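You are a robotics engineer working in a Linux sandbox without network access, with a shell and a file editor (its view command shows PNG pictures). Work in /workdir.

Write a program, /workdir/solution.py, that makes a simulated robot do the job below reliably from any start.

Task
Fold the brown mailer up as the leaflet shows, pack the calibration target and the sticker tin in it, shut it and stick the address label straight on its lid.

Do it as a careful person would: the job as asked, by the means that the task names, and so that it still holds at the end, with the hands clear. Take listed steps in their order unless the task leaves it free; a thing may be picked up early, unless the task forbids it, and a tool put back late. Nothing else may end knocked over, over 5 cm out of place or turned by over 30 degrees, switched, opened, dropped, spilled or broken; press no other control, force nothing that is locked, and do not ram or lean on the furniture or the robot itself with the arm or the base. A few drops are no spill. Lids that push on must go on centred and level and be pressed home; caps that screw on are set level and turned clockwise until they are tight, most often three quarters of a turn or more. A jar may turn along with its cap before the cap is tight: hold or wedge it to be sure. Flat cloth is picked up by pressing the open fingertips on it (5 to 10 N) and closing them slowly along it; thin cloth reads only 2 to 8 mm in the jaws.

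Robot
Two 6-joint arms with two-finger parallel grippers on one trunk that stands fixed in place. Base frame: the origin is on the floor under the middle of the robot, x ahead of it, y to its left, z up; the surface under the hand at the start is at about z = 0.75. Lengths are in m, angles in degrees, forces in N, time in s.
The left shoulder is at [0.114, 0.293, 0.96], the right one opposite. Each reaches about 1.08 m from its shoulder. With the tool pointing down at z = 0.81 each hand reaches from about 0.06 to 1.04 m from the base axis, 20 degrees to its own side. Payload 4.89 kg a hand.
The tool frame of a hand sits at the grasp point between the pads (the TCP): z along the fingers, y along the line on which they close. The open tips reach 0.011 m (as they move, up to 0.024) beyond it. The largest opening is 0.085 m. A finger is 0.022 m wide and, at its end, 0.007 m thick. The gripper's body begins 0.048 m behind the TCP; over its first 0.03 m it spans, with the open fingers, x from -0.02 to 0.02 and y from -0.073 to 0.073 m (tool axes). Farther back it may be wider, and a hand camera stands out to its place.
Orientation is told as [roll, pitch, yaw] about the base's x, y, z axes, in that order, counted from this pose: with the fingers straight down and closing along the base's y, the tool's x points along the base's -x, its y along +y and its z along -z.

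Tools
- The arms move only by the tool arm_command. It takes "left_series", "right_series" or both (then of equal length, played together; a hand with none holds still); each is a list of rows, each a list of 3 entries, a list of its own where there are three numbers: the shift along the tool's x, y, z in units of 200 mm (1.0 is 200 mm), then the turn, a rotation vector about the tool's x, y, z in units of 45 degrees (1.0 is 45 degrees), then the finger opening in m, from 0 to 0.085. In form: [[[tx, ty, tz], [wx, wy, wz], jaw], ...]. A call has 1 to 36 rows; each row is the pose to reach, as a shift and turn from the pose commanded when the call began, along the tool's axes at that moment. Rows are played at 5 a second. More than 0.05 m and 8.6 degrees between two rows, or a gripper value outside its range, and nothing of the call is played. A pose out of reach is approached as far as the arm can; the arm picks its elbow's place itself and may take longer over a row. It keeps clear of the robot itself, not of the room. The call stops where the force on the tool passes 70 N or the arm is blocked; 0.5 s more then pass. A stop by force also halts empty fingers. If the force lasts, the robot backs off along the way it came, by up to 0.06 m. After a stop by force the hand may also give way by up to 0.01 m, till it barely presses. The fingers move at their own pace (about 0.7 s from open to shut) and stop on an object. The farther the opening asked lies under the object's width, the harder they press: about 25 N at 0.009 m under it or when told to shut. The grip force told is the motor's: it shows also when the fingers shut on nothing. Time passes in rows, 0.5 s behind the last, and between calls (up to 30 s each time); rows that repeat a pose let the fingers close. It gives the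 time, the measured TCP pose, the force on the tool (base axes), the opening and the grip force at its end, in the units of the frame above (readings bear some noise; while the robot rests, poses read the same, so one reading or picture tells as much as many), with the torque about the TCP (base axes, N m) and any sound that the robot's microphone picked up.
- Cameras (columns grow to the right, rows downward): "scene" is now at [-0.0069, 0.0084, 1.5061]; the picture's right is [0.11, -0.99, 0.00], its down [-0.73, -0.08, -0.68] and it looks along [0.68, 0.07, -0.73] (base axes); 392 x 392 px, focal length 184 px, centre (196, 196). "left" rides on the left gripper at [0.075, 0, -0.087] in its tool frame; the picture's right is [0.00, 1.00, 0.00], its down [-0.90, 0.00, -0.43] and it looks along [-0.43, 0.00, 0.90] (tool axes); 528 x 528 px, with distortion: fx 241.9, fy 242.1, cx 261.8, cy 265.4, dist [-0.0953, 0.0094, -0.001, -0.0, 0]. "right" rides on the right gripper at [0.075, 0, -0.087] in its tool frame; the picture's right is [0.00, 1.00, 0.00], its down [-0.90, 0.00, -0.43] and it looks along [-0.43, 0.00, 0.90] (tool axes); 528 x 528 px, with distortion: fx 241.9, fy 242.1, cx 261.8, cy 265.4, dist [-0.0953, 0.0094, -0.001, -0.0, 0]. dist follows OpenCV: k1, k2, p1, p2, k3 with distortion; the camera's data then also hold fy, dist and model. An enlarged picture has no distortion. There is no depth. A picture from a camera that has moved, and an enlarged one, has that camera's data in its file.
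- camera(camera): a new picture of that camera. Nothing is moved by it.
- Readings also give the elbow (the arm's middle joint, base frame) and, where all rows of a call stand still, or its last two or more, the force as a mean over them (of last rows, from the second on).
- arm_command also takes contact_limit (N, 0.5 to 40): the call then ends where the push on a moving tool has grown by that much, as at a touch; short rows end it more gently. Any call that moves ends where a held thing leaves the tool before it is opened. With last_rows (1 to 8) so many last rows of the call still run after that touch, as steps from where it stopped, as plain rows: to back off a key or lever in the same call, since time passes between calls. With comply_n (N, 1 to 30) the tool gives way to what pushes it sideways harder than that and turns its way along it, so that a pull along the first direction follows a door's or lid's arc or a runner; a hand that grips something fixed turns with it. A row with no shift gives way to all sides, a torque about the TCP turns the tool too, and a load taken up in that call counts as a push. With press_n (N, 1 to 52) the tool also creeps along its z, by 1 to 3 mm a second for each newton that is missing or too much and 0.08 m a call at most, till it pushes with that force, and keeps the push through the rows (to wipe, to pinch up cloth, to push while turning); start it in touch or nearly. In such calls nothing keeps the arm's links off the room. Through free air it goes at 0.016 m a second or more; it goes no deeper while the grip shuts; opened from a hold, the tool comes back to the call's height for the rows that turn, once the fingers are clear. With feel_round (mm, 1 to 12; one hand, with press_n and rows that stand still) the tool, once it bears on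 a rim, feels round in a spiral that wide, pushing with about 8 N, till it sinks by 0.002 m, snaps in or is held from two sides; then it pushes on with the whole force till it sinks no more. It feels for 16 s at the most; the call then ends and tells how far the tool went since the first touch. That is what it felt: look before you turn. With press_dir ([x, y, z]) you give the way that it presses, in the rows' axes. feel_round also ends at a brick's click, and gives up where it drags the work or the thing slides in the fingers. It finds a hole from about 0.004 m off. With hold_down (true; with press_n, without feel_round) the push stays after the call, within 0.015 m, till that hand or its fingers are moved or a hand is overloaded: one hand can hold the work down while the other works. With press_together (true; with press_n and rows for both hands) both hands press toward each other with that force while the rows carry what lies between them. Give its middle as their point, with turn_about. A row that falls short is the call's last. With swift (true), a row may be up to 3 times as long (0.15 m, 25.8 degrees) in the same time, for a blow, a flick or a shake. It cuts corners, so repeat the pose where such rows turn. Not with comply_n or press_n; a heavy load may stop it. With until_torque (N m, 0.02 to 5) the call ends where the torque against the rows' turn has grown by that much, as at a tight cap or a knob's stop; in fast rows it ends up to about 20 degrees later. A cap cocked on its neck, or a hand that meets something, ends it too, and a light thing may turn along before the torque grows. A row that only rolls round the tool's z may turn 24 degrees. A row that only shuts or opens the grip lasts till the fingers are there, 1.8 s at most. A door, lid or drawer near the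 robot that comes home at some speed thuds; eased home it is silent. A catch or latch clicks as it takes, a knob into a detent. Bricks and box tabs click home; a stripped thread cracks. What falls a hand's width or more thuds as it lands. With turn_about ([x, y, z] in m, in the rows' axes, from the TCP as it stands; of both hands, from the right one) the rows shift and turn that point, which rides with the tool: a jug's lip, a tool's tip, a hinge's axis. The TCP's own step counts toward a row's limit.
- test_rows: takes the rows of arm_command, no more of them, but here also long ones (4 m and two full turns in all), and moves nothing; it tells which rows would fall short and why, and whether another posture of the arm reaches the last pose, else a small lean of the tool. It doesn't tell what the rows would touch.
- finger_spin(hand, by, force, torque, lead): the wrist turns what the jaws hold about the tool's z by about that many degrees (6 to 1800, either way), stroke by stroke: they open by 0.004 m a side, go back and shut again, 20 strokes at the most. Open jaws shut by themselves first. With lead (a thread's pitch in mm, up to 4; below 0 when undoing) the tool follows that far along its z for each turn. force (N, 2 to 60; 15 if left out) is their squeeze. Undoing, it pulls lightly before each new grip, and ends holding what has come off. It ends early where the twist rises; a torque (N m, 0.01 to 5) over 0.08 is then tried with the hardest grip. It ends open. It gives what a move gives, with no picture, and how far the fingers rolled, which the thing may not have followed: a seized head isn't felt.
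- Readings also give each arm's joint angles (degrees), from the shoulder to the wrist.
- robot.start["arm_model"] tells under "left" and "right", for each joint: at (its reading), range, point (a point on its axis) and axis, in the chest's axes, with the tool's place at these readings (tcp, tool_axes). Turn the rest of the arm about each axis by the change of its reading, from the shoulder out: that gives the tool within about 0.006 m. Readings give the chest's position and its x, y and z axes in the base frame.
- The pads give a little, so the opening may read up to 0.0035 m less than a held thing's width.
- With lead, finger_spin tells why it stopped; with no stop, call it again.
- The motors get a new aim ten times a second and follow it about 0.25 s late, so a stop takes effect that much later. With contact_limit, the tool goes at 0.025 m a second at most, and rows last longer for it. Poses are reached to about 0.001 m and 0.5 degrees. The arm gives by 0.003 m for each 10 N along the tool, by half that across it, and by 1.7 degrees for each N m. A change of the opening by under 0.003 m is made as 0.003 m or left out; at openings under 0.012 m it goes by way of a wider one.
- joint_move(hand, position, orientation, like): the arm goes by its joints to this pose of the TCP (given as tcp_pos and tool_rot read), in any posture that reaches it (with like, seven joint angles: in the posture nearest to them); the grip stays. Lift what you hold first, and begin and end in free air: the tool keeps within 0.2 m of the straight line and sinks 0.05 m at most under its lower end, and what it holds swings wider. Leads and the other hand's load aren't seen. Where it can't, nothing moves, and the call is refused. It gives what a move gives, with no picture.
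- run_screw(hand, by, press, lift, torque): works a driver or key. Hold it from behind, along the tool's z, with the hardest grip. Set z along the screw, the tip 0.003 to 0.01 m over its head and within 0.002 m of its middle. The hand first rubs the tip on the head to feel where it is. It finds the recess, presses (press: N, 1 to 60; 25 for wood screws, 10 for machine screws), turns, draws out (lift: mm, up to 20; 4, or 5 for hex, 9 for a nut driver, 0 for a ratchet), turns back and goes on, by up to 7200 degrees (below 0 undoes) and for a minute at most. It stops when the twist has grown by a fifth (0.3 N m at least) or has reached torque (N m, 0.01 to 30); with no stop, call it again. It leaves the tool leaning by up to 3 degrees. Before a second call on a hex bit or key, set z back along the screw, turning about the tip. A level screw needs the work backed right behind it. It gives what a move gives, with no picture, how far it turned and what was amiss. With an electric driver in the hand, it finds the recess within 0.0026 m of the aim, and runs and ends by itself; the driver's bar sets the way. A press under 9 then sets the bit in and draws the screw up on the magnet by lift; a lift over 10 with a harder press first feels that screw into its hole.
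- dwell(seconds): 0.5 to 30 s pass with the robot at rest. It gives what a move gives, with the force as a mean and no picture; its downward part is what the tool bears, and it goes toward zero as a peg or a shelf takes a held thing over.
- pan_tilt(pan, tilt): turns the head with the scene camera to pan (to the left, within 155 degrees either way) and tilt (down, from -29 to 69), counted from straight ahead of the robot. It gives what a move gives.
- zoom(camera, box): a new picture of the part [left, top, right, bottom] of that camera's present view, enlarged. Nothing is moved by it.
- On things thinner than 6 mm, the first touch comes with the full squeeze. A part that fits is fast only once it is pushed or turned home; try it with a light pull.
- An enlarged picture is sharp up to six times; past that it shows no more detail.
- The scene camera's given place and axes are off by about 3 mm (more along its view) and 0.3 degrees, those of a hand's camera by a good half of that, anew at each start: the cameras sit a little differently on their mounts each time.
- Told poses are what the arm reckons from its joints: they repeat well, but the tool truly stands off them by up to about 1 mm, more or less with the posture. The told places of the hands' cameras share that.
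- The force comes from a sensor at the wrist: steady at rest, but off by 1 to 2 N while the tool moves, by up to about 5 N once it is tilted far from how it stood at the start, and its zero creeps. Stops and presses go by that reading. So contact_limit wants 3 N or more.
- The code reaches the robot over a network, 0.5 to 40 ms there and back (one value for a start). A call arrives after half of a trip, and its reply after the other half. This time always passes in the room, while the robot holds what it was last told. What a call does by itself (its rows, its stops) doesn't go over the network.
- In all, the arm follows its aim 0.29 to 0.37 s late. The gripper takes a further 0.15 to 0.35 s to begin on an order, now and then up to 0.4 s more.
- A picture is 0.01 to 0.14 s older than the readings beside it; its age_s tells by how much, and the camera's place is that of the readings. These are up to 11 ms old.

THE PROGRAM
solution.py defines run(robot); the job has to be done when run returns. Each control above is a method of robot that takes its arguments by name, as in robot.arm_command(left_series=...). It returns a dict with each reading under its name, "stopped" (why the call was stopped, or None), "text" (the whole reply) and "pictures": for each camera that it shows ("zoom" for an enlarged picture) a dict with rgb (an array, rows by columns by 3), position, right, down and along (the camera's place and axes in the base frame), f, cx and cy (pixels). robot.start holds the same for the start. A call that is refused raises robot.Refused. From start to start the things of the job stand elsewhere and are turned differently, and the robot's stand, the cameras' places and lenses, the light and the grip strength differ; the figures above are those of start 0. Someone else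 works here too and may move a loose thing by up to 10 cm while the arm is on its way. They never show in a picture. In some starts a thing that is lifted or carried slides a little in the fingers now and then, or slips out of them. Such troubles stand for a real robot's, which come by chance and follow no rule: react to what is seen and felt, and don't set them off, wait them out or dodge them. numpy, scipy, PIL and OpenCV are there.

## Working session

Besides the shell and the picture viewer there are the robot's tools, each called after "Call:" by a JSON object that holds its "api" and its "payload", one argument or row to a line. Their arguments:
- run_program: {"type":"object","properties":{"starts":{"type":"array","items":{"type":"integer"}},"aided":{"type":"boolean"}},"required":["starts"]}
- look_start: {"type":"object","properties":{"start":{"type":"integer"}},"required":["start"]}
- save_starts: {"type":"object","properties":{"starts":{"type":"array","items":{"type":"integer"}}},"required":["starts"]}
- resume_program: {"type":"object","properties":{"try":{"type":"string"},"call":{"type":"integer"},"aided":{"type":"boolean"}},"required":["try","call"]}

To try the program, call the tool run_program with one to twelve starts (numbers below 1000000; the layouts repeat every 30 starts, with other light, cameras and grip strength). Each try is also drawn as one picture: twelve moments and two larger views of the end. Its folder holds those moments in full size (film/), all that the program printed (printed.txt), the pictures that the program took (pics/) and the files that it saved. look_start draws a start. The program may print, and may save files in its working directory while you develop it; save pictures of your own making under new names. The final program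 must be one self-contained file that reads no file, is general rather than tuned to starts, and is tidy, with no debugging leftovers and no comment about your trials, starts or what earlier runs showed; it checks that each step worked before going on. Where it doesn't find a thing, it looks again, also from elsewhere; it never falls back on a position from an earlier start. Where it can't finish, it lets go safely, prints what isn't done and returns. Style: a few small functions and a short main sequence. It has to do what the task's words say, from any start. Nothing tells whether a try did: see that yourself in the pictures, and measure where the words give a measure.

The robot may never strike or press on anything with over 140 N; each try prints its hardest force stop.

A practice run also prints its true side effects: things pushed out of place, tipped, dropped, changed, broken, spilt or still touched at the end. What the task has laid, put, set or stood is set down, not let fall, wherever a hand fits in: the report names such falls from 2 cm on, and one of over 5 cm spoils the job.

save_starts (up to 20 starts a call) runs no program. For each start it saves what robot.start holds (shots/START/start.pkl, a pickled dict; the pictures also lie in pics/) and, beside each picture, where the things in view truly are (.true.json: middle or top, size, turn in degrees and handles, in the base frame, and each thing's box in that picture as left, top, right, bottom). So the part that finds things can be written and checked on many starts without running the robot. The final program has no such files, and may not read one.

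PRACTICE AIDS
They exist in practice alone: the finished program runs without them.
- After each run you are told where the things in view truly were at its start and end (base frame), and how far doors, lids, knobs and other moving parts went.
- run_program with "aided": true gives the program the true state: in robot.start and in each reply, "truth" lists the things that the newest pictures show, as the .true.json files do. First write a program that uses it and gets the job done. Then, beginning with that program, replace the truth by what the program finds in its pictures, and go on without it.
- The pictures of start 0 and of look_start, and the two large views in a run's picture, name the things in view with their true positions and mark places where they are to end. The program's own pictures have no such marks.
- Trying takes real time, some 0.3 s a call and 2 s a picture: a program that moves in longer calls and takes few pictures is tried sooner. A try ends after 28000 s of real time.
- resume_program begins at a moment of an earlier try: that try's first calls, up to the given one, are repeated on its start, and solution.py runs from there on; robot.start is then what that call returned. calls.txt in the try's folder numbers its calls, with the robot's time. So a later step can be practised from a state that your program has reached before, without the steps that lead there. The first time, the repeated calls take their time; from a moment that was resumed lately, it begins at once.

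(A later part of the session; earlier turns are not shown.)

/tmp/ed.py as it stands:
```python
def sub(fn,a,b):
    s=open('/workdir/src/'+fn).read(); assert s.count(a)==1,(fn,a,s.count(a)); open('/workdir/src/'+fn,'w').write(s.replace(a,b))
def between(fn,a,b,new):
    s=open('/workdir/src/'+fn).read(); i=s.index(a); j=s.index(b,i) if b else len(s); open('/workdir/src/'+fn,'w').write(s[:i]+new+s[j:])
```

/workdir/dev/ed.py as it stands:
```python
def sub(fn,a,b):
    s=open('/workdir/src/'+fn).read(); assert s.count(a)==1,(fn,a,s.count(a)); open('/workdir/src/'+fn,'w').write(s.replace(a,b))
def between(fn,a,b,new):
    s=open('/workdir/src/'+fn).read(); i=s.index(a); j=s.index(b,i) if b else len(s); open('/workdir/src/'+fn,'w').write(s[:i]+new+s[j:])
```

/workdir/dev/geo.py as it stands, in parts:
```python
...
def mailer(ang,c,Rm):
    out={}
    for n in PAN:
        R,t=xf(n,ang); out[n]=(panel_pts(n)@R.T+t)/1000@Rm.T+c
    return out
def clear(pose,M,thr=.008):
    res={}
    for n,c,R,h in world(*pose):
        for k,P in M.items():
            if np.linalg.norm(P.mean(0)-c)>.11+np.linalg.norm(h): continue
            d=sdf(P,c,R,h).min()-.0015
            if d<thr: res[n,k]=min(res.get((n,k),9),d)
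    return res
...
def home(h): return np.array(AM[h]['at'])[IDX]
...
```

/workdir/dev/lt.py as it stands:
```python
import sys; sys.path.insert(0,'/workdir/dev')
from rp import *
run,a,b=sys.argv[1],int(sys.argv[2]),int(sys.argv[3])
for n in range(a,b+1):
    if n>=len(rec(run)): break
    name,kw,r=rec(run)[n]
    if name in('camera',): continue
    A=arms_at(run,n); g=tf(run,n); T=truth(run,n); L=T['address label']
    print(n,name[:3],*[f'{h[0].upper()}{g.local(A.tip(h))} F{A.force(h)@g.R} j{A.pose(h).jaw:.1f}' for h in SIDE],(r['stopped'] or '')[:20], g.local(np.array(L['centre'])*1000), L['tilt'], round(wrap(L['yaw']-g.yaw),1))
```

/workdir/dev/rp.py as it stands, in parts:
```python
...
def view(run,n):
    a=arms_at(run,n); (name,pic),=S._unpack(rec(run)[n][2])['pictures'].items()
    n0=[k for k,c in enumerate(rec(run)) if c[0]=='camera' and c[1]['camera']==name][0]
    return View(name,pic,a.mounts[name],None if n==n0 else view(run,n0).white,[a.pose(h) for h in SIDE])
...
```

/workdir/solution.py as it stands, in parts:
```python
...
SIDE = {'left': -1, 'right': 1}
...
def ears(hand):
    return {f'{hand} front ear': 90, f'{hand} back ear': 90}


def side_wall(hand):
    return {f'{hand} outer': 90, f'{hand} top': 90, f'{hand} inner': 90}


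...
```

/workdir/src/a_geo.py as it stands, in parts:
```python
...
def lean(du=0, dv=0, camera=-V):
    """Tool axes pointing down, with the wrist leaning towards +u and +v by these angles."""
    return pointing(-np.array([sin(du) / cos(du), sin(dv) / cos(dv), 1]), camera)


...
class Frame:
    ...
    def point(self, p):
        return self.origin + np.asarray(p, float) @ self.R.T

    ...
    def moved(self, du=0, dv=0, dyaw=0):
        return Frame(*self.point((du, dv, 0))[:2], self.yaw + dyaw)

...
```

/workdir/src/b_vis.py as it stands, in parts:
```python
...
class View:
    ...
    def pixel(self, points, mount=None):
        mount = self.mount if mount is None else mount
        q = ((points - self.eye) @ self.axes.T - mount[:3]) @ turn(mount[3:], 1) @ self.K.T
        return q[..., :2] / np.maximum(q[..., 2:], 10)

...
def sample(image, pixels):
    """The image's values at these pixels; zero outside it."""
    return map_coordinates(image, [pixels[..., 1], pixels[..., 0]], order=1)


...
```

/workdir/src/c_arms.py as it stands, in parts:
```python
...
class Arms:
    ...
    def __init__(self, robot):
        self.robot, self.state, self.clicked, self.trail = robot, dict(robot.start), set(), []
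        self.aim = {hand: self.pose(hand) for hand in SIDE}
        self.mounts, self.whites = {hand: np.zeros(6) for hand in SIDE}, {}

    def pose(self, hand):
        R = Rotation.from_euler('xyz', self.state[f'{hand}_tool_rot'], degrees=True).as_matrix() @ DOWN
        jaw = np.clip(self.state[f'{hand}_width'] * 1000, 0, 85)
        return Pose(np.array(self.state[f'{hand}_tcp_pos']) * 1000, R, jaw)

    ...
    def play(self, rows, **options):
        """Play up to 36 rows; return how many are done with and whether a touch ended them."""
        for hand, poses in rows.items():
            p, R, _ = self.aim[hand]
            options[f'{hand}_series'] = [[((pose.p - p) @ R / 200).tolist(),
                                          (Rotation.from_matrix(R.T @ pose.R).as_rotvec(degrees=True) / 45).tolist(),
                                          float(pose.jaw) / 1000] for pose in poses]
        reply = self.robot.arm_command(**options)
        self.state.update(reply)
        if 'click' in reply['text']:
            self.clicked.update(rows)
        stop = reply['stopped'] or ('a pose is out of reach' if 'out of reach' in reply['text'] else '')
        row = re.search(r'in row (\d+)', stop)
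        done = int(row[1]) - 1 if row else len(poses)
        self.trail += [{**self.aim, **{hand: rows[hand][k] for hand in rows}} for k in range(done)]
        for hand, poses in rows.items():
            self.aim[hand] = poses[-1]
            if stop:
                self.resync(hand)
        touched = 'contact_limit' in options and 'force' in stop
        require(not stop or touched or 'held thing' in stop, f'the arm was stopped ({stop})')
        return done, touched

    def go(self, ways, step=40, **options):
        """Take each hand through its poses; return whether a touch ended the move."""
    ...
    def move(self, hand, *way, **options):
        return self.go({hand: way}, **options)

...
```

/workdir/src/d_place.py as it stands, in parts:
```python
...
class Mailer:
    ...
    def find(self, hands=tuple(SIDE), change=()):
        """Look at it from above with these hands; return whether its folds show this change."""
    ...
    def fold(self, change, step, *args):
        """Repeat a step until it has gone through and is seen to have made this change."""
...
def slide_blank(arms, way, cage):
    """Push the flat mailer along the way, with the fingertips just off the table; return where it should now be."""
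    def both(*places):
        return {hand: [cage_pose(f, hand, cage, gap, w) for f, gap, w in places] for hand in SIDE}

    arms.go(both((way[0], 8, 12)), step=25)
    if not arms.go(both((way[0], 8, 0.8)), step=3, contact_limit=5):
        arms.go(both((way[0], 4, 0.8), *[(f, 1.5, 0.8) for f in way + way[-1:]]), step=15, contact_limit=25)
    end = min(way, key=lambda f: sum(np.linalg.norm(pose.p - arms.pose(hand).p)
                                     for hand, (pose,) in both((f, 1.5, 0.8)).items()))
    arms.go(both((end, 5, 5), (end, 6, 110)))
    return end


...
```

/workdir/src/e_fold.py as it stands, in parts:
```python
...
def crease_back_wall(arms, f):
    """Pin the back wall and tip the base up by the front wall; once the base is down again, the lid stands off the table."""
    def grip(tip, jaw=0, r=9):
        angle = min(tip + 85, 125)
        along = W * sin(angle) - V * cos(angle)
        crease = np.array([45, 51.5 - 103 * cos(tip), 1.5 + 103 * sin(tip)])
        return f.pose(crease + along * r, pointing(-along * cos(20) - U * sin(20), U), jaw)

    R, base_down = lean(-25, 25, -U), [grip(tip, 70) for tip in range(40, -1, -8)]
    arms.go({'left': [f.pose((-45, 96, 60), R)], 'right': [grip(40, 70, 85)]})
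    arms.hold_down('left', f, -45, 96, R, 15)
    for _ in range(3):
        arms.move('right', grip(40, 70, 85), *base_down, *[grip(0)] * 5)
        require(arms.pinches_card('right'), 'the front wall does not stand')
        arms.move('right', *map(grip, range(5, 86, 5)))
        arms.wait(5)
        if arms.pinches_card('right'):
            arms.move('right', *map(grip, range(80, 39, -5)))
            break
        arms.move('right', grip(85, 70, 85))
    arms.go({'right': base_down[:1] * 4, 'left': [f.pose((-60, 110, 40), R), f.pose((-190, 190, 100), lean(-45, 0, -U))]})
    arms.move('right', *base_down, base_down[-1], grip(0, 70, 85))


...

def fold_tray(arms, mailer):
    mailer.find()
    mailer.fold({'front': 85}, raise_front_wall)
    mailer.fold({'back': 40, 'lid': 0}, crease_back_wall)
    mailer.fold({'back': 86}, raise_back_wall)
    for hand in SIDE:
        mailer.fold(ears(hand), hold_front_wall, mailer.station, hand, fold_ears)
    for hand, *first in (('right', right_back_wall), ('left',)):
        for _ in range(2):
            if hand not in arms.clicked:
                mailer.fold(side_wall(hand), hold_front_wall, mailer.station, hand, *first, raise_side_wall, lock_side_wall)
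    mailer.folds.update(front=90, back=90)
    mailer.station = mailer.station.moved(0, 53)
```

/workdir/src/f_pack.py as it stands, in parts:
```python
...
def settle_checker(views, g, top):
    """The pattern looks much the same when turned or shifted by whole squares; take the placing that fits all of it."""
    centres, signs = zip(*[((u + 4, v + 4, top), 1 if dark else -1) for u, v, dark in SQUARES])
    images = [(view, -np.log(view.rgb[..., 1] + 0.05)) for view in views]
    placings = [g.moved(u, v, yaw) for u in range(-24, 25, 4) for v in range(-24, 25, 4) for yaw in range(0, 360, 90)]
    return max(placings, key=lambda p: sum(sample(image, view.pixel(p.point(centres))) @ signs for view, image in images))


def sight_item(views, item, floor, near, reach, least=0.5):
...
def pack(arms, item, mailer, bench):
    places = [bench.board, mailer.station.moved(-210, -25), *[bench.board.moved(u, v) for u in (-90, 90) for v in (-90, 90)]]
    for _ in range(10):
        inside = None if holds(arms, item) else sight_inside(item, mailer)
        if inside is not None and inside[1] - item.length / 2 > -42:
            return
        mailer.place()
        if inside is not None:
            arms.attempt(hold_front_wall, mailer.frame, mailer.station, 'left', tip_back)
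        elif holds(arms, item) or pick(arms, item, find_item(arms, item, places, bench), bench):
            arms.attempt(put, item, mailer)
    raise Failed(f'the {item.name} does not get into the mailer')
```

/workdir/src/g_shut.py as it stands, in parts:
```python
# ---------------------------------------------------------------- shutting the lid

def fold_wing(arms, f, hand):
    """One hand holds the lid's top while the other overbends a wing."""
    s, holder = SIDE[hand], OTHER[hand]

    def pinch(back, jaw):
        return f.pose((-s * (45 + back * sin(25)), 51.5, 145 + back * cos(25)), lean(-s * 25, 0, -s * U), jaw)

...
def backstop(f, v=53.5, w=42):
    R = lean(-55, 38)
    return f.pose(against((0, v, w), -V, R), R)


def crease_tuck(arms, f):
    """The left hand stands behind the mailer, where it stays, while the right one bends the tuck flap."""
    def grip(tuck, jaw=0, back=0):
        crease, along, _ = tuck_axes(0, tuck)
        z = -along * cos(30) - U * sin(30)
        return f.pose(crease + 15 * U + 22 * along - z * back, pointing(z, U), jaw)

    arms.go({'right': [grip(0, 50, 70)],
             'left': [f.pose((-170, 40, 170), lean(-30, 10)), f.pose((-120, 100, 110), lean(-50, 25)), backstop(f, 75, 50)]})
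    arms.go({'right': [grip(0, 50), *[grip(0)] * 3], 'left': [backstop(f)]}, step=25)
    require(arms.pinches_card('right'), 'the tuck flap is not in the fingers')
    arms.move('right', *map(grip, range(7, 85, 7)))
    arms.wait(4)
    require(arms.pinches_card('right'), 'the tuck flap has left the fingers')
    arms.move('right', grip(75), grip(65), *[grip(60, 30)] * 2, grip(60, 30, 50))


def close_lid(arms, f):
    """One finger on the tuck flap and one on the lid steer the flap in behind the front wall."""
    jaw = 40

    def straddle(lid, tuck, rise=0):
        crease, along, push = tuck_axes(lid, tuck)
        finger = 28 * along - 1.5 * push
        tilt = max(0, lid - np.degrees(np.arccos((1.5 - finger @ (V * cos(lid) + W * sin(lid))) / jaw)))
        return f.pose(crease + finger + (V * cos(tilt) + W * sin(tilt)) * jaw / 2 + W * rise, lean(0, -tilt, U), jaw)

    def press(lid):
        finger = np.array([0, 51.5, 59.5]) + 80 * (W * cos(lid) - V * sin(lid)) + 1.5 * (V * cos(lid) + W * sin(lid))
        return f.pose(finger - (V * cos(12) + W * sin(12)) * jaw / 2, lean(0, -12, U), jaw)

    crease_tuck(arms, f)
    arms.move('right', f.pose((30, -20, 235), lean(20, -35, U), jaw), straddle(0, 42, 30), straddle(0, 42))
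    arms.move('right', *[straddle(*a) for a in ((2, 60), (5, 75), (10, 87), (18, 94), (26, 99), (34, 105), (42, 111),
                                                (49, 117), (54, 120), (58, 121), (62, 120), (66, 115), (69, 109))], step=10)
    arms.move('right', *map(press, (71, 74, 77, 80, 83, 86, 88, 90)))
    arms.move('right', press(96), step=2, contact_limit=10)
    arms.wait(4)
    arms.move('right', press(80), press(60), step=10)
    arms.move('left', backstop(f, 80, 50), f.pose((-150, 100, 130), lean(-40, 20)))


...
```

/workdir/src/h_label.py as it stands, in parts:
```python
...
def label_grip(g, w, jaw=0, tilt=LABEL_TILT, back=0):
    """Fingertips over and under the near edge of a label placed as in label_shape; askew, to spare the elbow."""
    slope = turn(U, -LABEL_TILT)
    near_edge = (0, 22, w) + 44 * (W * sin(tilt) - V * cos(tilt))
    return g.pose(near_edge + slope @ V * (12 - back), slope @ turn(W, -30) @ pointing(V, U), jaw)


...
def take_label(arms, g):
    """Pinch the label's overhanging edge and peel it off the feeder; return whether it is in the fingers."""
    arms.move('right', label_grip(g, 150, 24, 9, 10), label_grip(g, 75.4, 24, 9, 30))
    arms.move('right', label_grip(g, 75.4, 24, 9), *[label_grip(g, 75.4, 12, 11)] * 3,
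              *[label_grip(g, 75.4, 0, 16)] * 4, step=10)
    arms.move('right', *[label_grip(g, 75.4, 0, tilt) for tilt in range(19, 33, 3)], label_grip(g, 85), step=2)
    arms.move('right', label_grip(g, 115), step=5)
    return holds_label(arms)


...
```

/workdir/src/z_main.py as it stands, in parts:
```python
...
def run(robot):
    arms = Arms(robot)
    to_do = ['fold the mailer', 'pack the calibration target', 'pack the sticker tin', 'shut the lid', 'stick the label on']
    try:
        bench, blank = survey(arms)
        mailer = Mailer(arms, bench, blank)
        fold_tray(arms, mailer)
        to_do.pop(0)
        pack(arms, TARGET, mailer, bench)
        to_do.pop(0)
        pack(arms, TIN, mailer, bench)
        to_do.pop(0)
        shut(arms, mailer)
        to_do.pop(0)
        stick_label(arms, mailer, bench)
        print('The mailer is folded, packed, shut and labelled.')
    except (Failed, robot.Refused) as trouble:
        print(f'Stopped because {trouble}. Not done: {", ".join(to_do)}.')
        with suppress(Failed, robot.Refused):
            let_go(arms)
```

```bash
cd /workdir; cp -r src keep/src_v3; dev/lg.sh -s 058 | cut -c1-140
```

```text
== runs/058_start30
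   #4 feeder (728.1,-170.9,284.0) err(-0.3,-5.0,-0.0) sup 0.62
AGAIN #24 41s slide_to_station
AGAIN #28 45s slide_blank
   #189 inside [-31.4   8.2]
   #206 sticker tin (542.0,218.6,-0.1) err(-2.0,0.4,-0.1) sup 0.49
   #217 sticker tin (570.1,22.5,0.5) err(-1.1,-1.5,0.5) sup 0.60
   #217 inside [37.   4.9]
   #256 lid height 56.8
   #283 lid height 58.9
PRINT The mailer is folded, packed, shut and labelled.
end #292 566s real 776s cpu 25s |lid92 tuck88
== runs/058_start31
   #177 inside [-29.8   6.1]
   #205 inside [37.6  6.1]
   #244 lid height 57.3
   #271 lid height 59.3
PRINT The mailer is folded, packed, shut and labelled.
end #280 558s real 777s cpu 26s |tuck88 lid92
== runs/058_start32
AGAIN #24 39s slide_to_station
AGAIN #28 45s slide_blank
   #165 calibration target (739.5,287.5,177.0) err(-0.5,0.4,-0.0) sup 0.61
   #186 inside [-28.9   6.8]
   #203 sticker tin (593.4,118.8,-0.6) err(-0.5,1.2,0.4) sup 0.48
   #214 inside [38.1  5.7]
   #253 lid height 57.2
   #280 lid height 59.2
PRINT The mailer is folded, packed, shut and labelled.
end #289 553s real 752s cpu 27s |lid92 tuck88
== runs/058_start33
   #4 feeder (678.0,-354.9,260.1) sup 0.63
PRINT Backing out because the calibration target has left the fingers.
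AGAIN #175 333s pick calibration target
   #178 calibration target (607.0,334.0,194.6) err(-0.7,1.2,-0.4) tilt6 sup 0.66
AGAIN #182 343s put calibration target
   #185 calibration target None sup 0.34
   #196 inside [-29.2   3.5]
   #213 sticker tin (543.9,215.5,0.6) err(-0.9,3.5,0.6) sup 0.49
   #224 inside [38.9  4.1]
   #263 lid height 57.1
   #280 label (556.9,37.4,-88.5) err(1.6,-3.1,1.5) tilt34 sup 0.84
   #290 lid height 59.3
PRINT The mailer is folded, packed, shut and labelled.
end #299 553s real 868s cpu 28s |lid92 tuck88
== runs/058_start34
   #4 feeder (694.3,-244.2,231.3) err(-0.5,-3.9,-0.7) sup 0.67
   #181 inside [-32.    4.3]
   #209 inside [35.2  5.6]
   #248 lid height 56.9
   #265 label (547.4,38.6,-89.0) err(1.4,-4.6,1.0) tilt20 sup 0.81
   #275 lid height 59.3
PRINT The mailer is folded, packed, shut and labelled.
end #284 545s real 725s cpu 24s |lid92 tuck88
== runs/058_start36
   #4 feeder (675.7,-368.3,253.3) sup 0.61
   #175 inside [-31.2   5.8]
   #203 inside [37.7  3.7]
   #242 lid height 57.3
   #269 lid height 59.5
PRINT The mailer is folded, packed, shut and labelled.
end #278 528s real 861s cpu 22s |lid92 tuck88
== runs/058_start40
   #4 feeder (738.9,-358.2,297.4) err(-5.7,-2.8,0.4) sup 0.62
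   #177 inside [-31.2   8.6]
   #194 sticker tin (642.6,113.9,0.0) err(-0.6,-3.9,0.0) sup 0.67
   #205 inside [37.2  5.5]
   #244 lid height 57.3
   #271 lid height 59.6
PRINT The mailer is folded, packed, shut and labelled.
end #280 538s real 717s cpu 23s |lid92 tuck88
== runs/058_start43
   #4 feeder (576.4,-337.4,256.5) err(-3.6,-0.4,-0.5) sup 0.64
AGAIN #24 44s slide_to_station
AGAIN #28 49s slide_blank
   #188 inside [-29.8   5.5]
   #205 sticker tin (490.5,224.6,0.7) err(-3.5,-2.6,0.7) sup 0.47
   #216 inside [38.2  3.8]
   #255 lid height 57.3
   #282 lid height 59.4
PRINT The mailer is folded, packed, shut and labelled.
end #291 555s real 750s cpu 26s |lid92 tuck88
== runs/058_start44
   #4 feeder (680.5,-172.9,258.3) err(3.6,-2.9,0.3) sup 0.50
AGAIN #24 44s slide_to_station
   #28 mailer (694.9,81.1,-7.9) err(-1.1,-0.1,0.1) sup 0.68 |
AGAIN #28 51s slide_blank
   #187 inside [-30.5   8.6]
   #204 sticker tin (592.2,355.3,-0.4) err(-0.2,-3.3,-0.4) sup 0.49
   #215 inside [37.   4.8]
   #254 lid height 57.0
   #271 label (600.3,170.1,-88.8) err(-0.1,-3.7,0.2) tilt23 sup 0.79
   #281 lid height 59.3
PRINT The mailer is folded, packed, shut and labelled.
end #290 570s real 759s cpu 30s |tuck88 lid92
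== runs/058_start48
   #4 feeder (741.1,-205.8,283.0) err(-2.4,-4.5,-1.0) sup 0.65
AGAIN #24 40s slide_to_station
AGAIN #28 44s slide_blank
   #191 inside [-31.1   4.8]
   #208 sticker tin (592.2,243.6,-0.1) err(-2.2,2.4,-0.1) sup 0.67
   #219 inside [37.2  2. ]
   #258 lid height 57.2
   #275 label (605.4,62.1,-87.6) err(0.7,-3.7,0.4) tilt33 sup 0.83
   #285 lid height 59.4
PRINT The mailer is folded, packed, shut and labelled.
end #294 554s real 745s cpu 24s |lid92 tuck88
```

```bash
cd /workdir; ls; ls runs/001*/ runs/001*/pics runs/002*/pics 2>/dev/null | head -40; grep -c click runs/058*/log.txt; ls dev
```

```text
__pycache__
dev
keep
pics
runs
shots
solution.py
src
start0
runs/002_start1/pics:
000_left.json
000_left.png
000_right.json
000_right.png
000_scene.json
000_scene.png
runs/058_start30/log.txt:2
runs/058_start31/log.txt:2
runs/058_start32/log.txt:2
runs/058_start33/log.txt:2
runs/058_start34/log.txt:2
runs/058_start36/log.txt:2
runs/058_start40/log.txt:2
runs/058_start43/log.txt:2
runs/058_start44/log.txt:2
runs/058_start48/log.txt:2
cal.py
chk.py
common.py
e1.py
e2.py
e3.py
e4.py
e5.py
e6.py
e7.py
e8.py
ed.py
fake.py
geo.py
hook.py
last.sh
layouts.pkl
layouts_raw.pkl
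lg.sh
lib2.py
lt.py
m1.py
m2.py
m3.py
mk.sh
mont.py
off.py
rp.py
s1.py
s2.py
s3.py
slides.py
sw_all.py
sw_slide.py
sweep.py
vall.py
vitem.py
vt.py
xlib.py
```

```bash
cd /workdir; ls runs | head -8; ls runs/001* runs/003*/pics runs/004*/pics; find . -iname "*zoom*" -o -iname "*leaf*" | head; ls /tmp/*.png | head -40
```

```text
002_start1
003_start0
005_start0
006_start6
007_start6
008_start6
009_start6
010_start6
runs/003_start0/pics:
000_left.json
000_left.png
000_right.json
000_right.png
000_scene.json
000_scene.png
001_zoom.json
001_zoom.png
002_zoom.json
002_zoom.png
003_zoom.json
003_zoom.png
004_zoom.json
004_zoom.png
005_zoom.json
005_zoom.png
006_zoom.json
006_zoom.png
./runs/022_start4/pics/082_zoom.json
./runs/022_start4/pics/061_zoom.png
./runs/022_start4/pics/042_zoom.png
./runs/022_start4/pics/042_zoom.json
./runs/022_start4/pics/061_zoom.json
./runs/022_start4/pics/082_zoom.png
./runs/029_start4/pics/103_zoom.png
./runs/029_start4/pics/103_zoom.json
./runs/029_start4/pics/156_zoom.json
./runs/029_start4/pics/171_zoom.json
/tmp/a.png
/tmp/b.png
/tmp/leaf.pngls: cannot access 'runs/001*': No such file or directory
ls: cannot access 'runs/004*/pics': No such file or directory
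```

View /tmp/leaf.png

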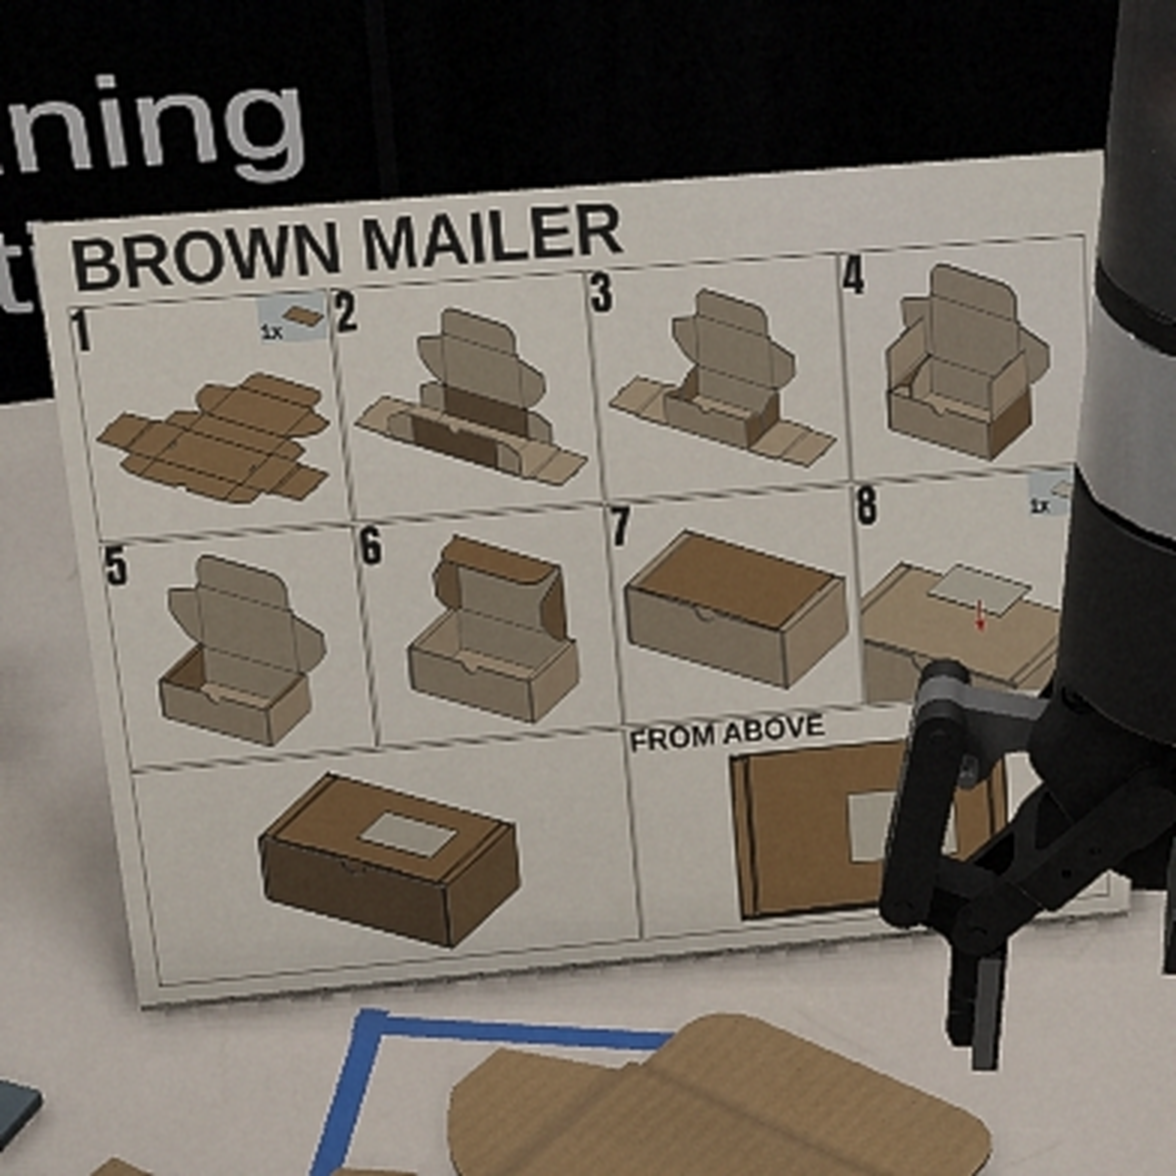

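```bash
cd /workdir; ls runs/058_start31/pics | head -12; python3 - <<'E'
from PIL import Image
import glob
ims=[]
for s in (30,31,32,33,34,36):
    f=sorted(glob.glob(f'/workdir/runs/058_start{s}/pics/*_right.png'))[1]
    ims.append(Image.open(f).convert('RGB'))
W=Image.new('RGB',(528*3,528*2))
for i,im in enumerate(ims): W.paste(im,(i%3*528,i//3*528))
W.save('/tmp/a.png')
E
```

```text
000_left.json
000_left.png
000_right.json
000_right.png
000_scene.json
000_scene.png
003_left.json
003_left.png
004_right.json
004_right.png
008_left.json
008_left.png
```

View /tmp/a.png

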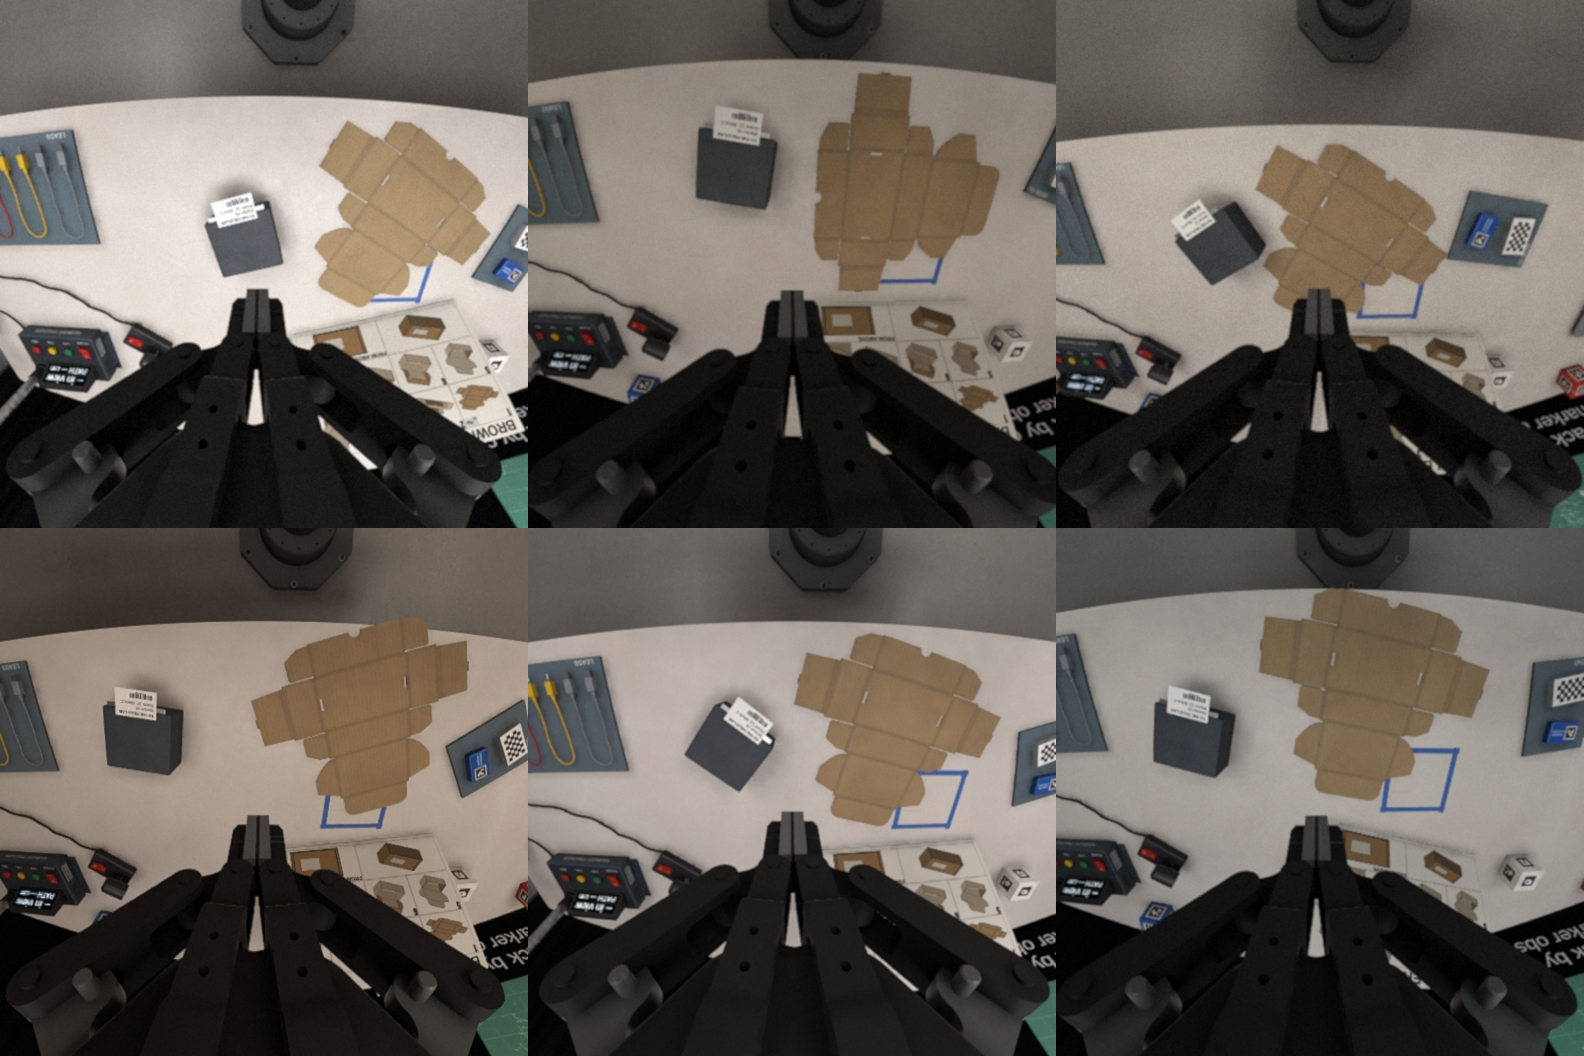

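```bash
cd /workdir; cat > /tmp/e.py <<'E'
import sys; sys.path.insert(0,'/workdir/dev')
from ed import *
sub('c_arms.py',"robot, dict(robot.start), set(), []","robot, dict(robot.start), False, []")
sub('c_arms.py',"""        if 'click' in reply['text']:
            self.clicked.update(rows)
""","""        self.clicked |= 'click' in reply['text']
""")
between('e_fold.py',"def fold_tray","    mailer.folds.update(front=90","""def fold_side_wall(arms, mailer, hand, *first):
    \"\"\"Fold it over the ears; once more if its tab is not heard to click home.\"\"\"
    arms.clicked = False
    for _ in range(2):
        mailer.fold(side_wall(hand), hold_front_wall, mailer.station, hand, *first, raise_side_wall, lock_side_wall)
        if arms.clicked:
            return


def fold_tray(arms, mailer):
    mailer.find()
    mailer.fold({'front': 85}, raise_front_wall)
    mailer.fold({'back': 40, 'lid': 0}, crease_back_wall)
    mailer.fold({'back': 86}, raise_back_wall)
    for hand in SIDE:
        mailer.fold(ears(hand), hold_front_wall, mailer.station, hand, fold_ears)
    fold_side_wall(arms, mailer, 'right', right_back_wall)
    fold_side_wall(arms, mailer, 'left')
""")
sub('d_place.py',"step=15, contact_limit=25)","step=15, contact_limit=12)")
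sub('h_label.py',"""    arms.move('right', label_grip(g, 150, 24, 9, 10), label_grip(g, 75.4, 24, 9, 30))
    arms.move('right', label_grip(g, 75.4, 24, 9), *[label_grip(g, 75.4, 12, 11)] * 3,
              *[label_grip(g, 75.4, 0, 16)] * 4, step=10)
""","""    arms.move('right', label_grip(g, 150, 24, 9, 10))
    if arms.move('right', label_grip(g, 75.4, 24, 9, 30), label_grip(g, 75.4, 24, 9), step=10, contact_limit=10):
        return False
    arms.move('right', *[label_grip(g, 75.4, 12, 11)] * 3, *[label_grip(g, 75.4, 0, 16)] * 4)
""")
E
python3 /tmp/e.py; dev/mk.sh final; awk 'length>120{print FILENAME": "FNR": "length}' src/*.py; python3 -m pyflakes solution.py; wc solution.py; python3 - <<'E'
import re
s=open('/workdir/solution.py').read()
for n in re.findall(r'def (\w+)',s)+re.findall(r'^([A-Z_]+)\b.* = ',s,re.M):
    if len(re.findall(r'\b'+n+r'\b',s))<2: print('unused',n)
E
grep -n "contact_limit" runs/058_start30/log.txt | head -2; python3 dev/lt.py 058_start30 262 270
```

```text
src/e_fold.py: 27: 125
src/e_fold.py: 46: 122
src/f_pack.py: 14: 122
src/f_pack.py: 98: 125
src/g_shut.py: 43: 125
src/g_shut.py: 69: 124
src/z_main.py: 16: 124
 1205  7276 56398 solution.py
unused run
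262 dwe L[-151.6    1.7  238.9] F[ 0.5  0.7 -0.6] j0.0 R[253.   87.1 170.2] F[-0.7 -0.1  0.8] j24.1  [247.1 118.7  75. ] 0 13.0
264 arm L[-151.5    1.7  238.9] F[ 0.2  0.8 -0.7] j0.0 R[255.9  83.6  92.3] F[-3.9 -0.7 -0.9] j24.1  [247.1 118.7  75. ] 0 13.0
265 arm L[-151.5    1.7  238.9] F[ 0.2  0.6 -0.5] j0.0 R[249.5 109.3  80.8] F[-3.8 -0.7 -1.2] j0.3  [247.2 121.7  81. ] 9 14.0
266 arm L[-151.5    1.7  238.9] F[ 0.3  0.4 -0.3] j0.0 R[248.4 114.  101.6] F[-3.7 -0.8 -1.1] j0.3  [246.2 123.7  95. ] 32 14.0
267 arm L[-151.5    1.7  238.9] F[ 0.4  0.6 -0.4] j0.0 R[248.5 114.  131.7] F[-3.9 -1.2 -1.1] j0.3  [246.2 123.7 125. ] 33 14.0
268 arm L[-151.5    1.7  238.9] F[ 0.4  0.6 -0.5] j0.0 R[248.5 114.1 131.9] F[-4.1 -1.3 -1.3] j0.3  [246.2 123.7 125. ] 34 14.0
269 dwe L[-151.5    1.7  238.9] F[ 0.4  0.6 -0.5] j0.0 R[248.5 114.1 131.9] F[-4.1 -1.3 -1.1] j0.3  [246.2 123.7 125. ] 34 14.0
python3.13: No module named pyflakes
```

```bash
cd /workdir; cat > /tmp/e.py <<'E'
import sys; sys.path.insert(0,'/workdir/dev')
from ed import *
sub('e_fold.py','"""Pin the back wall and tip the base up by the front wall; once the base is down again, the lid stands off the table."""',
 '"""Pin the back wall and tip the base up by the front wall; with the base down again, the lid stands clear."""')
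sub('e_fold.py',"""    arms.go({'right': base_down[:1] * 4, 'left': [f.pose((-60, 110, 40), R), f.pose((-190, 190, 100), lean(-45, 0, -U))]})
""","""    arms.go({'right': base_down[:1] * 4,
             'left': [f.pose((-60, 110, 40), R), f.pose((-190, 190, 100), lean(-45, 0, -U))]})
""")
sub('f_pack.py',"""    return max(placings, key=lambda p: sum(sample(image, view.pixel(p.point(centres))) @ signs for view, image in images))
""","""    return max(placings,
               key=lambda p: sum(sample(image, view.pixel(p.point(centres))) @ signs for view, image in images))
""")
sub('f_pack.py',"""    places = [bench.board, mailer.station.moved(-210, -25), *[bench.board.moved(u, v) for u in (-90, 90) for v in (-90, 90)]]
""","""    places = [bench.board, mailer.station.moved(-210, -25),
              *[bench.board.moved(u, v) for u in (-90, 90) for v in (-90, 90)]]
""")
sub('g_shut.py',"""             'left': [f.pose((-170, 40, 170), lean(-30, 10)), f.pose((-120, 100, 110), lean(-50, 25)), backstop(f, 75, 50)]})
""","""             'left': [f.pose((-170, 40, 170), lean(-30, 10)), f.pose((-120, 100, 110), lean(-50, 25)),
                      backstop(f, 75, 50)]})
""")
sub('g_shut.py',"""    arms.move('right', *[straddle(*a) for a in ((2, 60), (5, 75), (10, 87), (18, 94), (26, 99), (34, 105), (42, 111),
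                                                (49, 117), (54, 120), (58, 121), (62, 120), (66, 115), (69, 109))], step=10)
""","""    arms.move('right', *[straddle(lid, tuck) for lid, tuck in CLOSING], step=10)
""")
sub('g_shut.py',"""shutting the lid

""","""shutting the lid

# The folds of the lid and of the tuck flap along which the flap's tip passes just inside the front wall.
CLOSING = ((2, 60), (5, 75), (10, 87), (18, 94), (26, 99), (34, 105), (42, 111), (49, 117), (54, 120), (58, 121),
           (62, 120), (66, 115), (69, 109))


""")
sub('z_main.py',"""    to_do = ['fold the mailer', 'pack the calibration target', 'pack the sticker tin', 'shut the lid', 'stick the label on']
""","""    to_do = ['fold the mailer', 'pack the calibration target', 'pack the sticker tin', 'shut the lid',
             'stick the label on']
""")
E
python3 /tmp/e.py; awk 'length>120{print FILENAME": "FNR": "length}' src/*.py; dev/mk.sh
```

```text
(no output)
```

Call:
{"api": "run_program", "payload": {
  "starts": [35,37,38,39,42,45,46,47,49,71],
  "aided": true
}}

```text
start 35: the program ran to its end; ended at 581 s after 299 calls; force stops 0; side effects: none; picture: runs/059_start35/film.png
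truly, at the start (base frame, m): brown mailer middle [0.658, 0.045, 0.751], turned -155.0 degrees; calibration target middle [0.754, 0.312, 0.766], turned -94.0 degrees; brown mailer inside top [0.66, 0.042, 0.753], turned -155.0 degrees; sticker tin middle [0.838, 0.298, 0.766], turned -106.0 degrees; address label middle [0.727, -0.349, 0.825], turned -113.0 degrees; brown mailer right back ear middle [0.593, -0.071, 0.751], turned to 0.0 degrees (shut 90.0, open 0.0); brown mailer right lid wing middle [0.635, -0.141, 0.751], turned to 0.0 degrees (shut 90.0, open 0.0); brown mailer right inner wall middle [0.493, -0.03, 0.751], turned to -0.0 degrees (shut 90.0, open 0.0); brown mailer right wall top middle [0.522, -0.017, 0.751], turned to -0.0 degrees (shut 90.0, open 0.0); brown mailer right outer wall middle [0.551, -0.003, 0.751], turned to -0.0 degrees (shut 90.0, open 0.0); brown mailer right front ear middle [0.528, 0.073, 0.751], turned to -0.0 degrees (shut 90.0, open 0.0); brown mailer front wall middle [0.625, 0.118, 0.751], turned to 0.0 degrees (shut 90.0, open 0.0); brown mailer back wall middle [0.692, -0.028, 0.751], turned to -0.0 degrees (shut 90.0, open 0.0); brown mailer lid middle [0.724, -0.1, 0.751], turned to -0.0 degrees (shut 90.0, open 0.0); brown mailer tuck flap middle [0.756, -0.168, 0.751], turned to -0.0 degrees (shut 90.0, open 0.0); brown mailer left front ear middle [0.723, 0.162, 0.751], turned to -0.0 degrees (shut 90.0, open 0.0)
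truly, at the end (base frame, m): address label middle [0.605, 0.038, 0.809], turned -91.0 degrees; brown mailer right wall top middle [0.606, -0.027, 0.81], turned to 86.1 degrees (shut 90.0, open 0.0); brown mailer left wall top middle [0.606, 0.143, 0.81], turned to 86.9 degrees (shut 90.0, open 0.0); brown mailer right lid wing middle [0.607, -0.017, 0.786], turned to 96.2 degrees (shut 90.0, open 0.0); brown mailer left lid wing middle [0.607, 0.133, 0.786], turned to 96.1 degrees (shut 90.0, open 0.0); brown mailer right outer wall middle [0.606, -0.031, 0.781], turned to 89.5 degrees (shut 90.0, open 0.0); brown mailer right inner wall middle [0.606, -0.024, 0.782], turned to 93.2 degrees (shut 90.0, open 0.0); brown mailer left outer wall middle [0.606, 0.146, 0.781], turned to 89.5 degrees (shut 90.0, open 0.0); brown mailer left inner wall middle [0.606, 0.139, 0.782], turned to 92.4 degrees (shut 90.0, open 0.0); brown mailer lid middle [0.606, 0.058, 0.807], turned to 91.5 degrees (shut 90.0, open 0.0); brown mailer front wall middle [0.554, 0.058, 0.78], turned to 89.3 degrees (shut 90.0, open 0.0); brown mailer tuck flap middle [0.557, 0.058, 0.779], turned to 88.0 degrees (shut 90.0, open 0.0); brown mailer back wall middle [0.657, 0.058, 0.781], turned to 91.2 degrees (shut 90.0, open 0.0); kitting board middle [0.79, 0.314, 0.754], turned -103.0 degrees; label feeder middle [0.784, -0.372, 0.787], turned -113.0 degrees
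truly, parts that move: brown mailer right back ear turns from 90 (shut) to 0 (open) degrees: 0 at the start, -27.1 to 114.2 on the way, 89.5 at the end; brown mailer right lid wing turns from 90 (shut) to 0 (open) degrees: 0 at the start, 0 to 168.4 on the way, 96.2 at the end; brown mailer right inner wall turns from 90 (shut) to 0 (open) degrees: -0 at the start, -0 to 109.4 on the way, 93.2 at the end; brown mailer right wall top turns from 90 (shut) to 0 (open) degrees: -0 at the start, -0.9 to 90 on the way, 86.1 at the end; brown mailer right outer wall turns from 90 (shut) to 0 (open) degrees: -0 at the start, -0 to 90.4 on the way, 89.5 at the end; brown mailer right front ear turns from 90 (shut) to 0 (open) degrees: -0 at the start, -11 to 116.1 on the way, 89.4 at the end; brown mailer front wall turns from 90 (shut) to 0 (open) degrees: 0 at the start, -2.6 to 140.1 on the way, 89.3 at the end; brown mailer back wall turns from 90 (shut) to 0 (open) degrees: -0 at the start, -0.2 to 147.6 on the way, 91.2 at the end

start 37: the program ran to its end; ended at 571 s after 293 calls; force stops 0; side effects: none; picture: runs/059_start37/film.png
truly, at the start (base frame, m): brown mailer middle [0.701, 0.184, 0.751], turned -173.0 degrees; calibration target middle [0.773, 0.46, 0.766], turned -38.0 degrees; brown mailer inside top [0.702, 0.18, 0.753], turned -173.0 degrees; sticker tin middle [0.832, 0.523, 0.766], turned -50.0 degrees; address label middle [0.655, -0.248, 0.825], turned -107.0 degrees; brown mailer right lid wing middle [0.624, 0.013, 0.751], turned to 0.0 degrees (shut 90.0, open 0.0); brown mailer right front ear middle [0.585, 0.249, 0.751], turned to -0.0 degrees (shut 90.0, open 0.0); brown mailer right back ear middle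 [0.605, 0.092, 0.751], turned to 0.0 degrees (shut 90.0, open 0.0); brown mailer lid middle [0.721, 0.026, 0.751], turned to -0.0 degrees (shut 90.0, open 0.0); brown mailer tuck flap middle [0.731, -0.049, 0.751], turned to -0.0 degrees (shut 90.0, open 0.0); brown mailer front wall middle [0.691, 0.264, 0.751], turned to 0.0 degrees (shut 90.0, open 0.0); kitting board middle [0.799, 0.487, 0.754], turned -43.0 degrees; brown mailer right inner wall middle [0.521, 0.161, 0.751], turned to -0.0 degrees (shut 90.0, open 0.0); brown mailer right wall top middle [0.552, 0.165, 0.751], turned to -0.0 degrees (shut 90.0, open 0.0); brown mailer right outer wall middle [0.584, 0.169, 0.751], turned to -0.0 degrees (shut 90.0, open 0.0); brown mailer back wall middle [0.711, 0.104, 0.751], turned to -0.0 degrees (shut 90.0, open 0.0)
truly, at the end (base frame, m): address label middle [0.562, 0.043, 0.809], turned -90.0 degrees; brown mailer left wall top middle [0.56, 0.146, 0.81], turned to 84.0 degrees (shut 90.0, open 0.0); brown mailer right wall top middle [0.562, -0.024, 0.81], turned to 87.3 degrees (shut 90.0, open 0.0); brown mailer left lid wing middle [0.561, 0.136, 0.786], turned to 95.3 degrees (shut 90.0, open 0.0); brown mailer right lid wing middle [0.563, -0.014, 0.786], turned to 94.9 degrees (shut 90.0, open 0.0); brown mailer left outer wall middle [0.56, 0.149, 0.781], turned to 89.5 degrees (shut 90.0, open 0.0); brown mailer right outer wall middle [0.562, -0.028, 0.781], turned to 89.5 degrees (shut 90.0, open 0.0); brown mailer left inner wall middle [0.56, 0.142, 0.782], turned to 95.2 degrees (shut 90.0, open 0.0); brown mailer right inner wall middle [0.562, -0.021, 0.782], turned to 92.0 degrees (shut 90.0, open 0.0); brown mailer lid middle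 [0.561, 0.061, 0.807], turned to 91.5 degrees (shut 90.0, open 0.0); brown mailer back wall middle [0.612, 0.061, 0.781], turned to 91.1 degrees (shut 90.0, open 0.0); brown mailer front wall middle [0.509, 0.06, 0.78], turned to 89.3 degrees (shut 90.0, open 0.0); brown mailer tuck flap middle [0.512, 0.06, 0.779], turned to 88.0 degrees (shut 90.0, open 0.0); label feeder middle [0.713, -0.266, 0.787], turned -107.0 degrees; kitting board middle [0.799, 0.487, 0.754], turned -43.0 degrees
truly, parts that move: brown mailer right lid wing turns from 90 (shut) to 0 (open) degrees: 0 at the start, 0 to 166 on the way, 94.9 at the end; brown mailer right front ear turns from 90 (shut) to 0 (open) degrees: -0 at the start, -11.3 to 113.7 on the way, 89.4 at the end; brown mailer right back ear turns from 90 (shut) to 0 (open) degrees: 0 at the start, -30.4 to 115.4 on the way, 89.5 at the end; brown mailer lid turns from 90 (shut) to 0 (open) degrees: -0 at the start, -0 to 91.5 on the way, 91.5 at the end; brown mailer tuck flap turns from 90 (shut) to 0 (open) degrees: -0 at the start, -3.4 to 104.8 on the way, 88 at the end; brown mailer front wall turns from 90 (shut) to 0 (open) degrees: 0 at the start, -1.1 to 140.3 on the way, 89.3 at the end; brown mailer right inner wall turns from 90 (shut) to 0 (open) degrees: -0 at the start, -0 to 109.3 on the way, 92 at the end; brown mailer right wall top turns from 90 (shut) to 0 (open) degrees: -0 at the start, -0.9 to 93.4 on the way, 87.3 at the end

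start 38: the program ran to its end; ended at 539 s after 278 calls; force stops 0; side effects: none; picture: runs/059_start38/film.png
truly, at the start (base frame, m): brown mailer middle [0.626, -0.017, 0.751], turned -66.0 degrees; calibration target middle [0.752, 0.378, 0.766], turned 122.0 degrees; brown mailer inside top [0.63, -0.015, 0.753], turned -66.0 degrees; sticker tin middle [0.675, 0.34, 0.766], turned 110.0 degrees; address label middle [0.673, -0.343, 0.825], turned -98.0 degrees; brown mailer right inner wall middle [0.699, -0.183, 0.751], turned to -0.0 degrees (shut 90.0, open 0.0); label feeder middle [0.733, -0.351, 0.787], turned -98.0 degrees; brown mailer right wall top middle [0.686, -0.154, 0.751], turned to -0.0 degrees (shut 90.0, open 0.0); brown mailer right front ear middle [0.597, -0.147, 0.751], turned to -0.0 degrees (shut 90.0, open 0.0); brown mailer right outer wall middle [0.673, -0.125, 0.751], turned to -0.0 degrees (shut 90.0, open 0.0); brown mailer left inner wall middle [0.554, 0.149, 0.751], turned to -0.0 degrees (shut 90.0, open 0.0); brown mailer left wall top middle [0.566, 0.12, 0.751], turned to -0.0 degrees (shut 90.0, open 0.0); brown mailer right back ear middle [0.742, -0.084, 0.751], turned to 0.0 degrees (shut 90.0, open 0.0); brown mailer left outer wall middle [0.579, 0.091, 0.751], turned to -0.0 degrees (shut 90.0, open 0.0); brown mailer front wall middle [0.553, -0.049, 0.751], turned to 0.0 degrees (shut 90.0, open 0.0); brown mailer left front ear middle [0.511, 0.05, 0.751], turned to -0.0 degrees (shut 90.0, open 0.0)
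truly, at the end (base frame, m): address label middle [0.553, 0.038, 0.809], turned -90.0 degrees; brown mailer right wall top middle [0.553, -0.026, 0.81], turned to 85.8 degrees (shut 90.0, open 0.0); brown mailer left wall top middle [0.549, 0.145, 0.81], turned to 87.0 degrees (shut 90.0, open 0.0); brown mailer right lid wing middle [0.554, -0.016, 0.786], turned to 94.6 degrees (shut 90.0, open 0.0); brown mailer right outer wall middle [0.553, -0.029, 0.781], turned to 89.5 degrees (shut 90.0, open 0.0); brown mailer right inner wall middle [0.553, -0.022, 0.782], turned to 93.5 degrees (shut 90.0, open 0.0); brown mailer left lid wing middle [0.55, 0.134, 0.786], turned to 97.0 degrees (shut 90.0, open 0.0); brown mailer left outer wall middle [0.549, 0.148, 0.781], turned to 89.5 degrees (shut 90.0, open 0.0); brown mailer left inner wall middle [0.549, 0.141, 0.782], turned to 92.3 degrees (shut 90.0, open 0.0); brown mailer lid middle [0.551, 0.06, 0.807], turned to 91.5 degrees (shut 90.0, open 0.0); brown mailer front wall middle [0.499, 0.058, 0.78], turned to 89.3 degrees (shut 90.0, open 0.0); brown mailer tuck flap middle [0.502, 0.058, 0.779], turned to 88.0 degrees (shut 90.0, open 0.0); brown mailer back wall middle [0.602, 0.061, 0.781], turned to 91.2 degrees (shut 90.0, open 0.0); kitting board middle [0.718, 0.361, 0.754], turned 117.0 degrees; label feeder middle [0.733, -0.351, 0.787], turned -98.0 degrees
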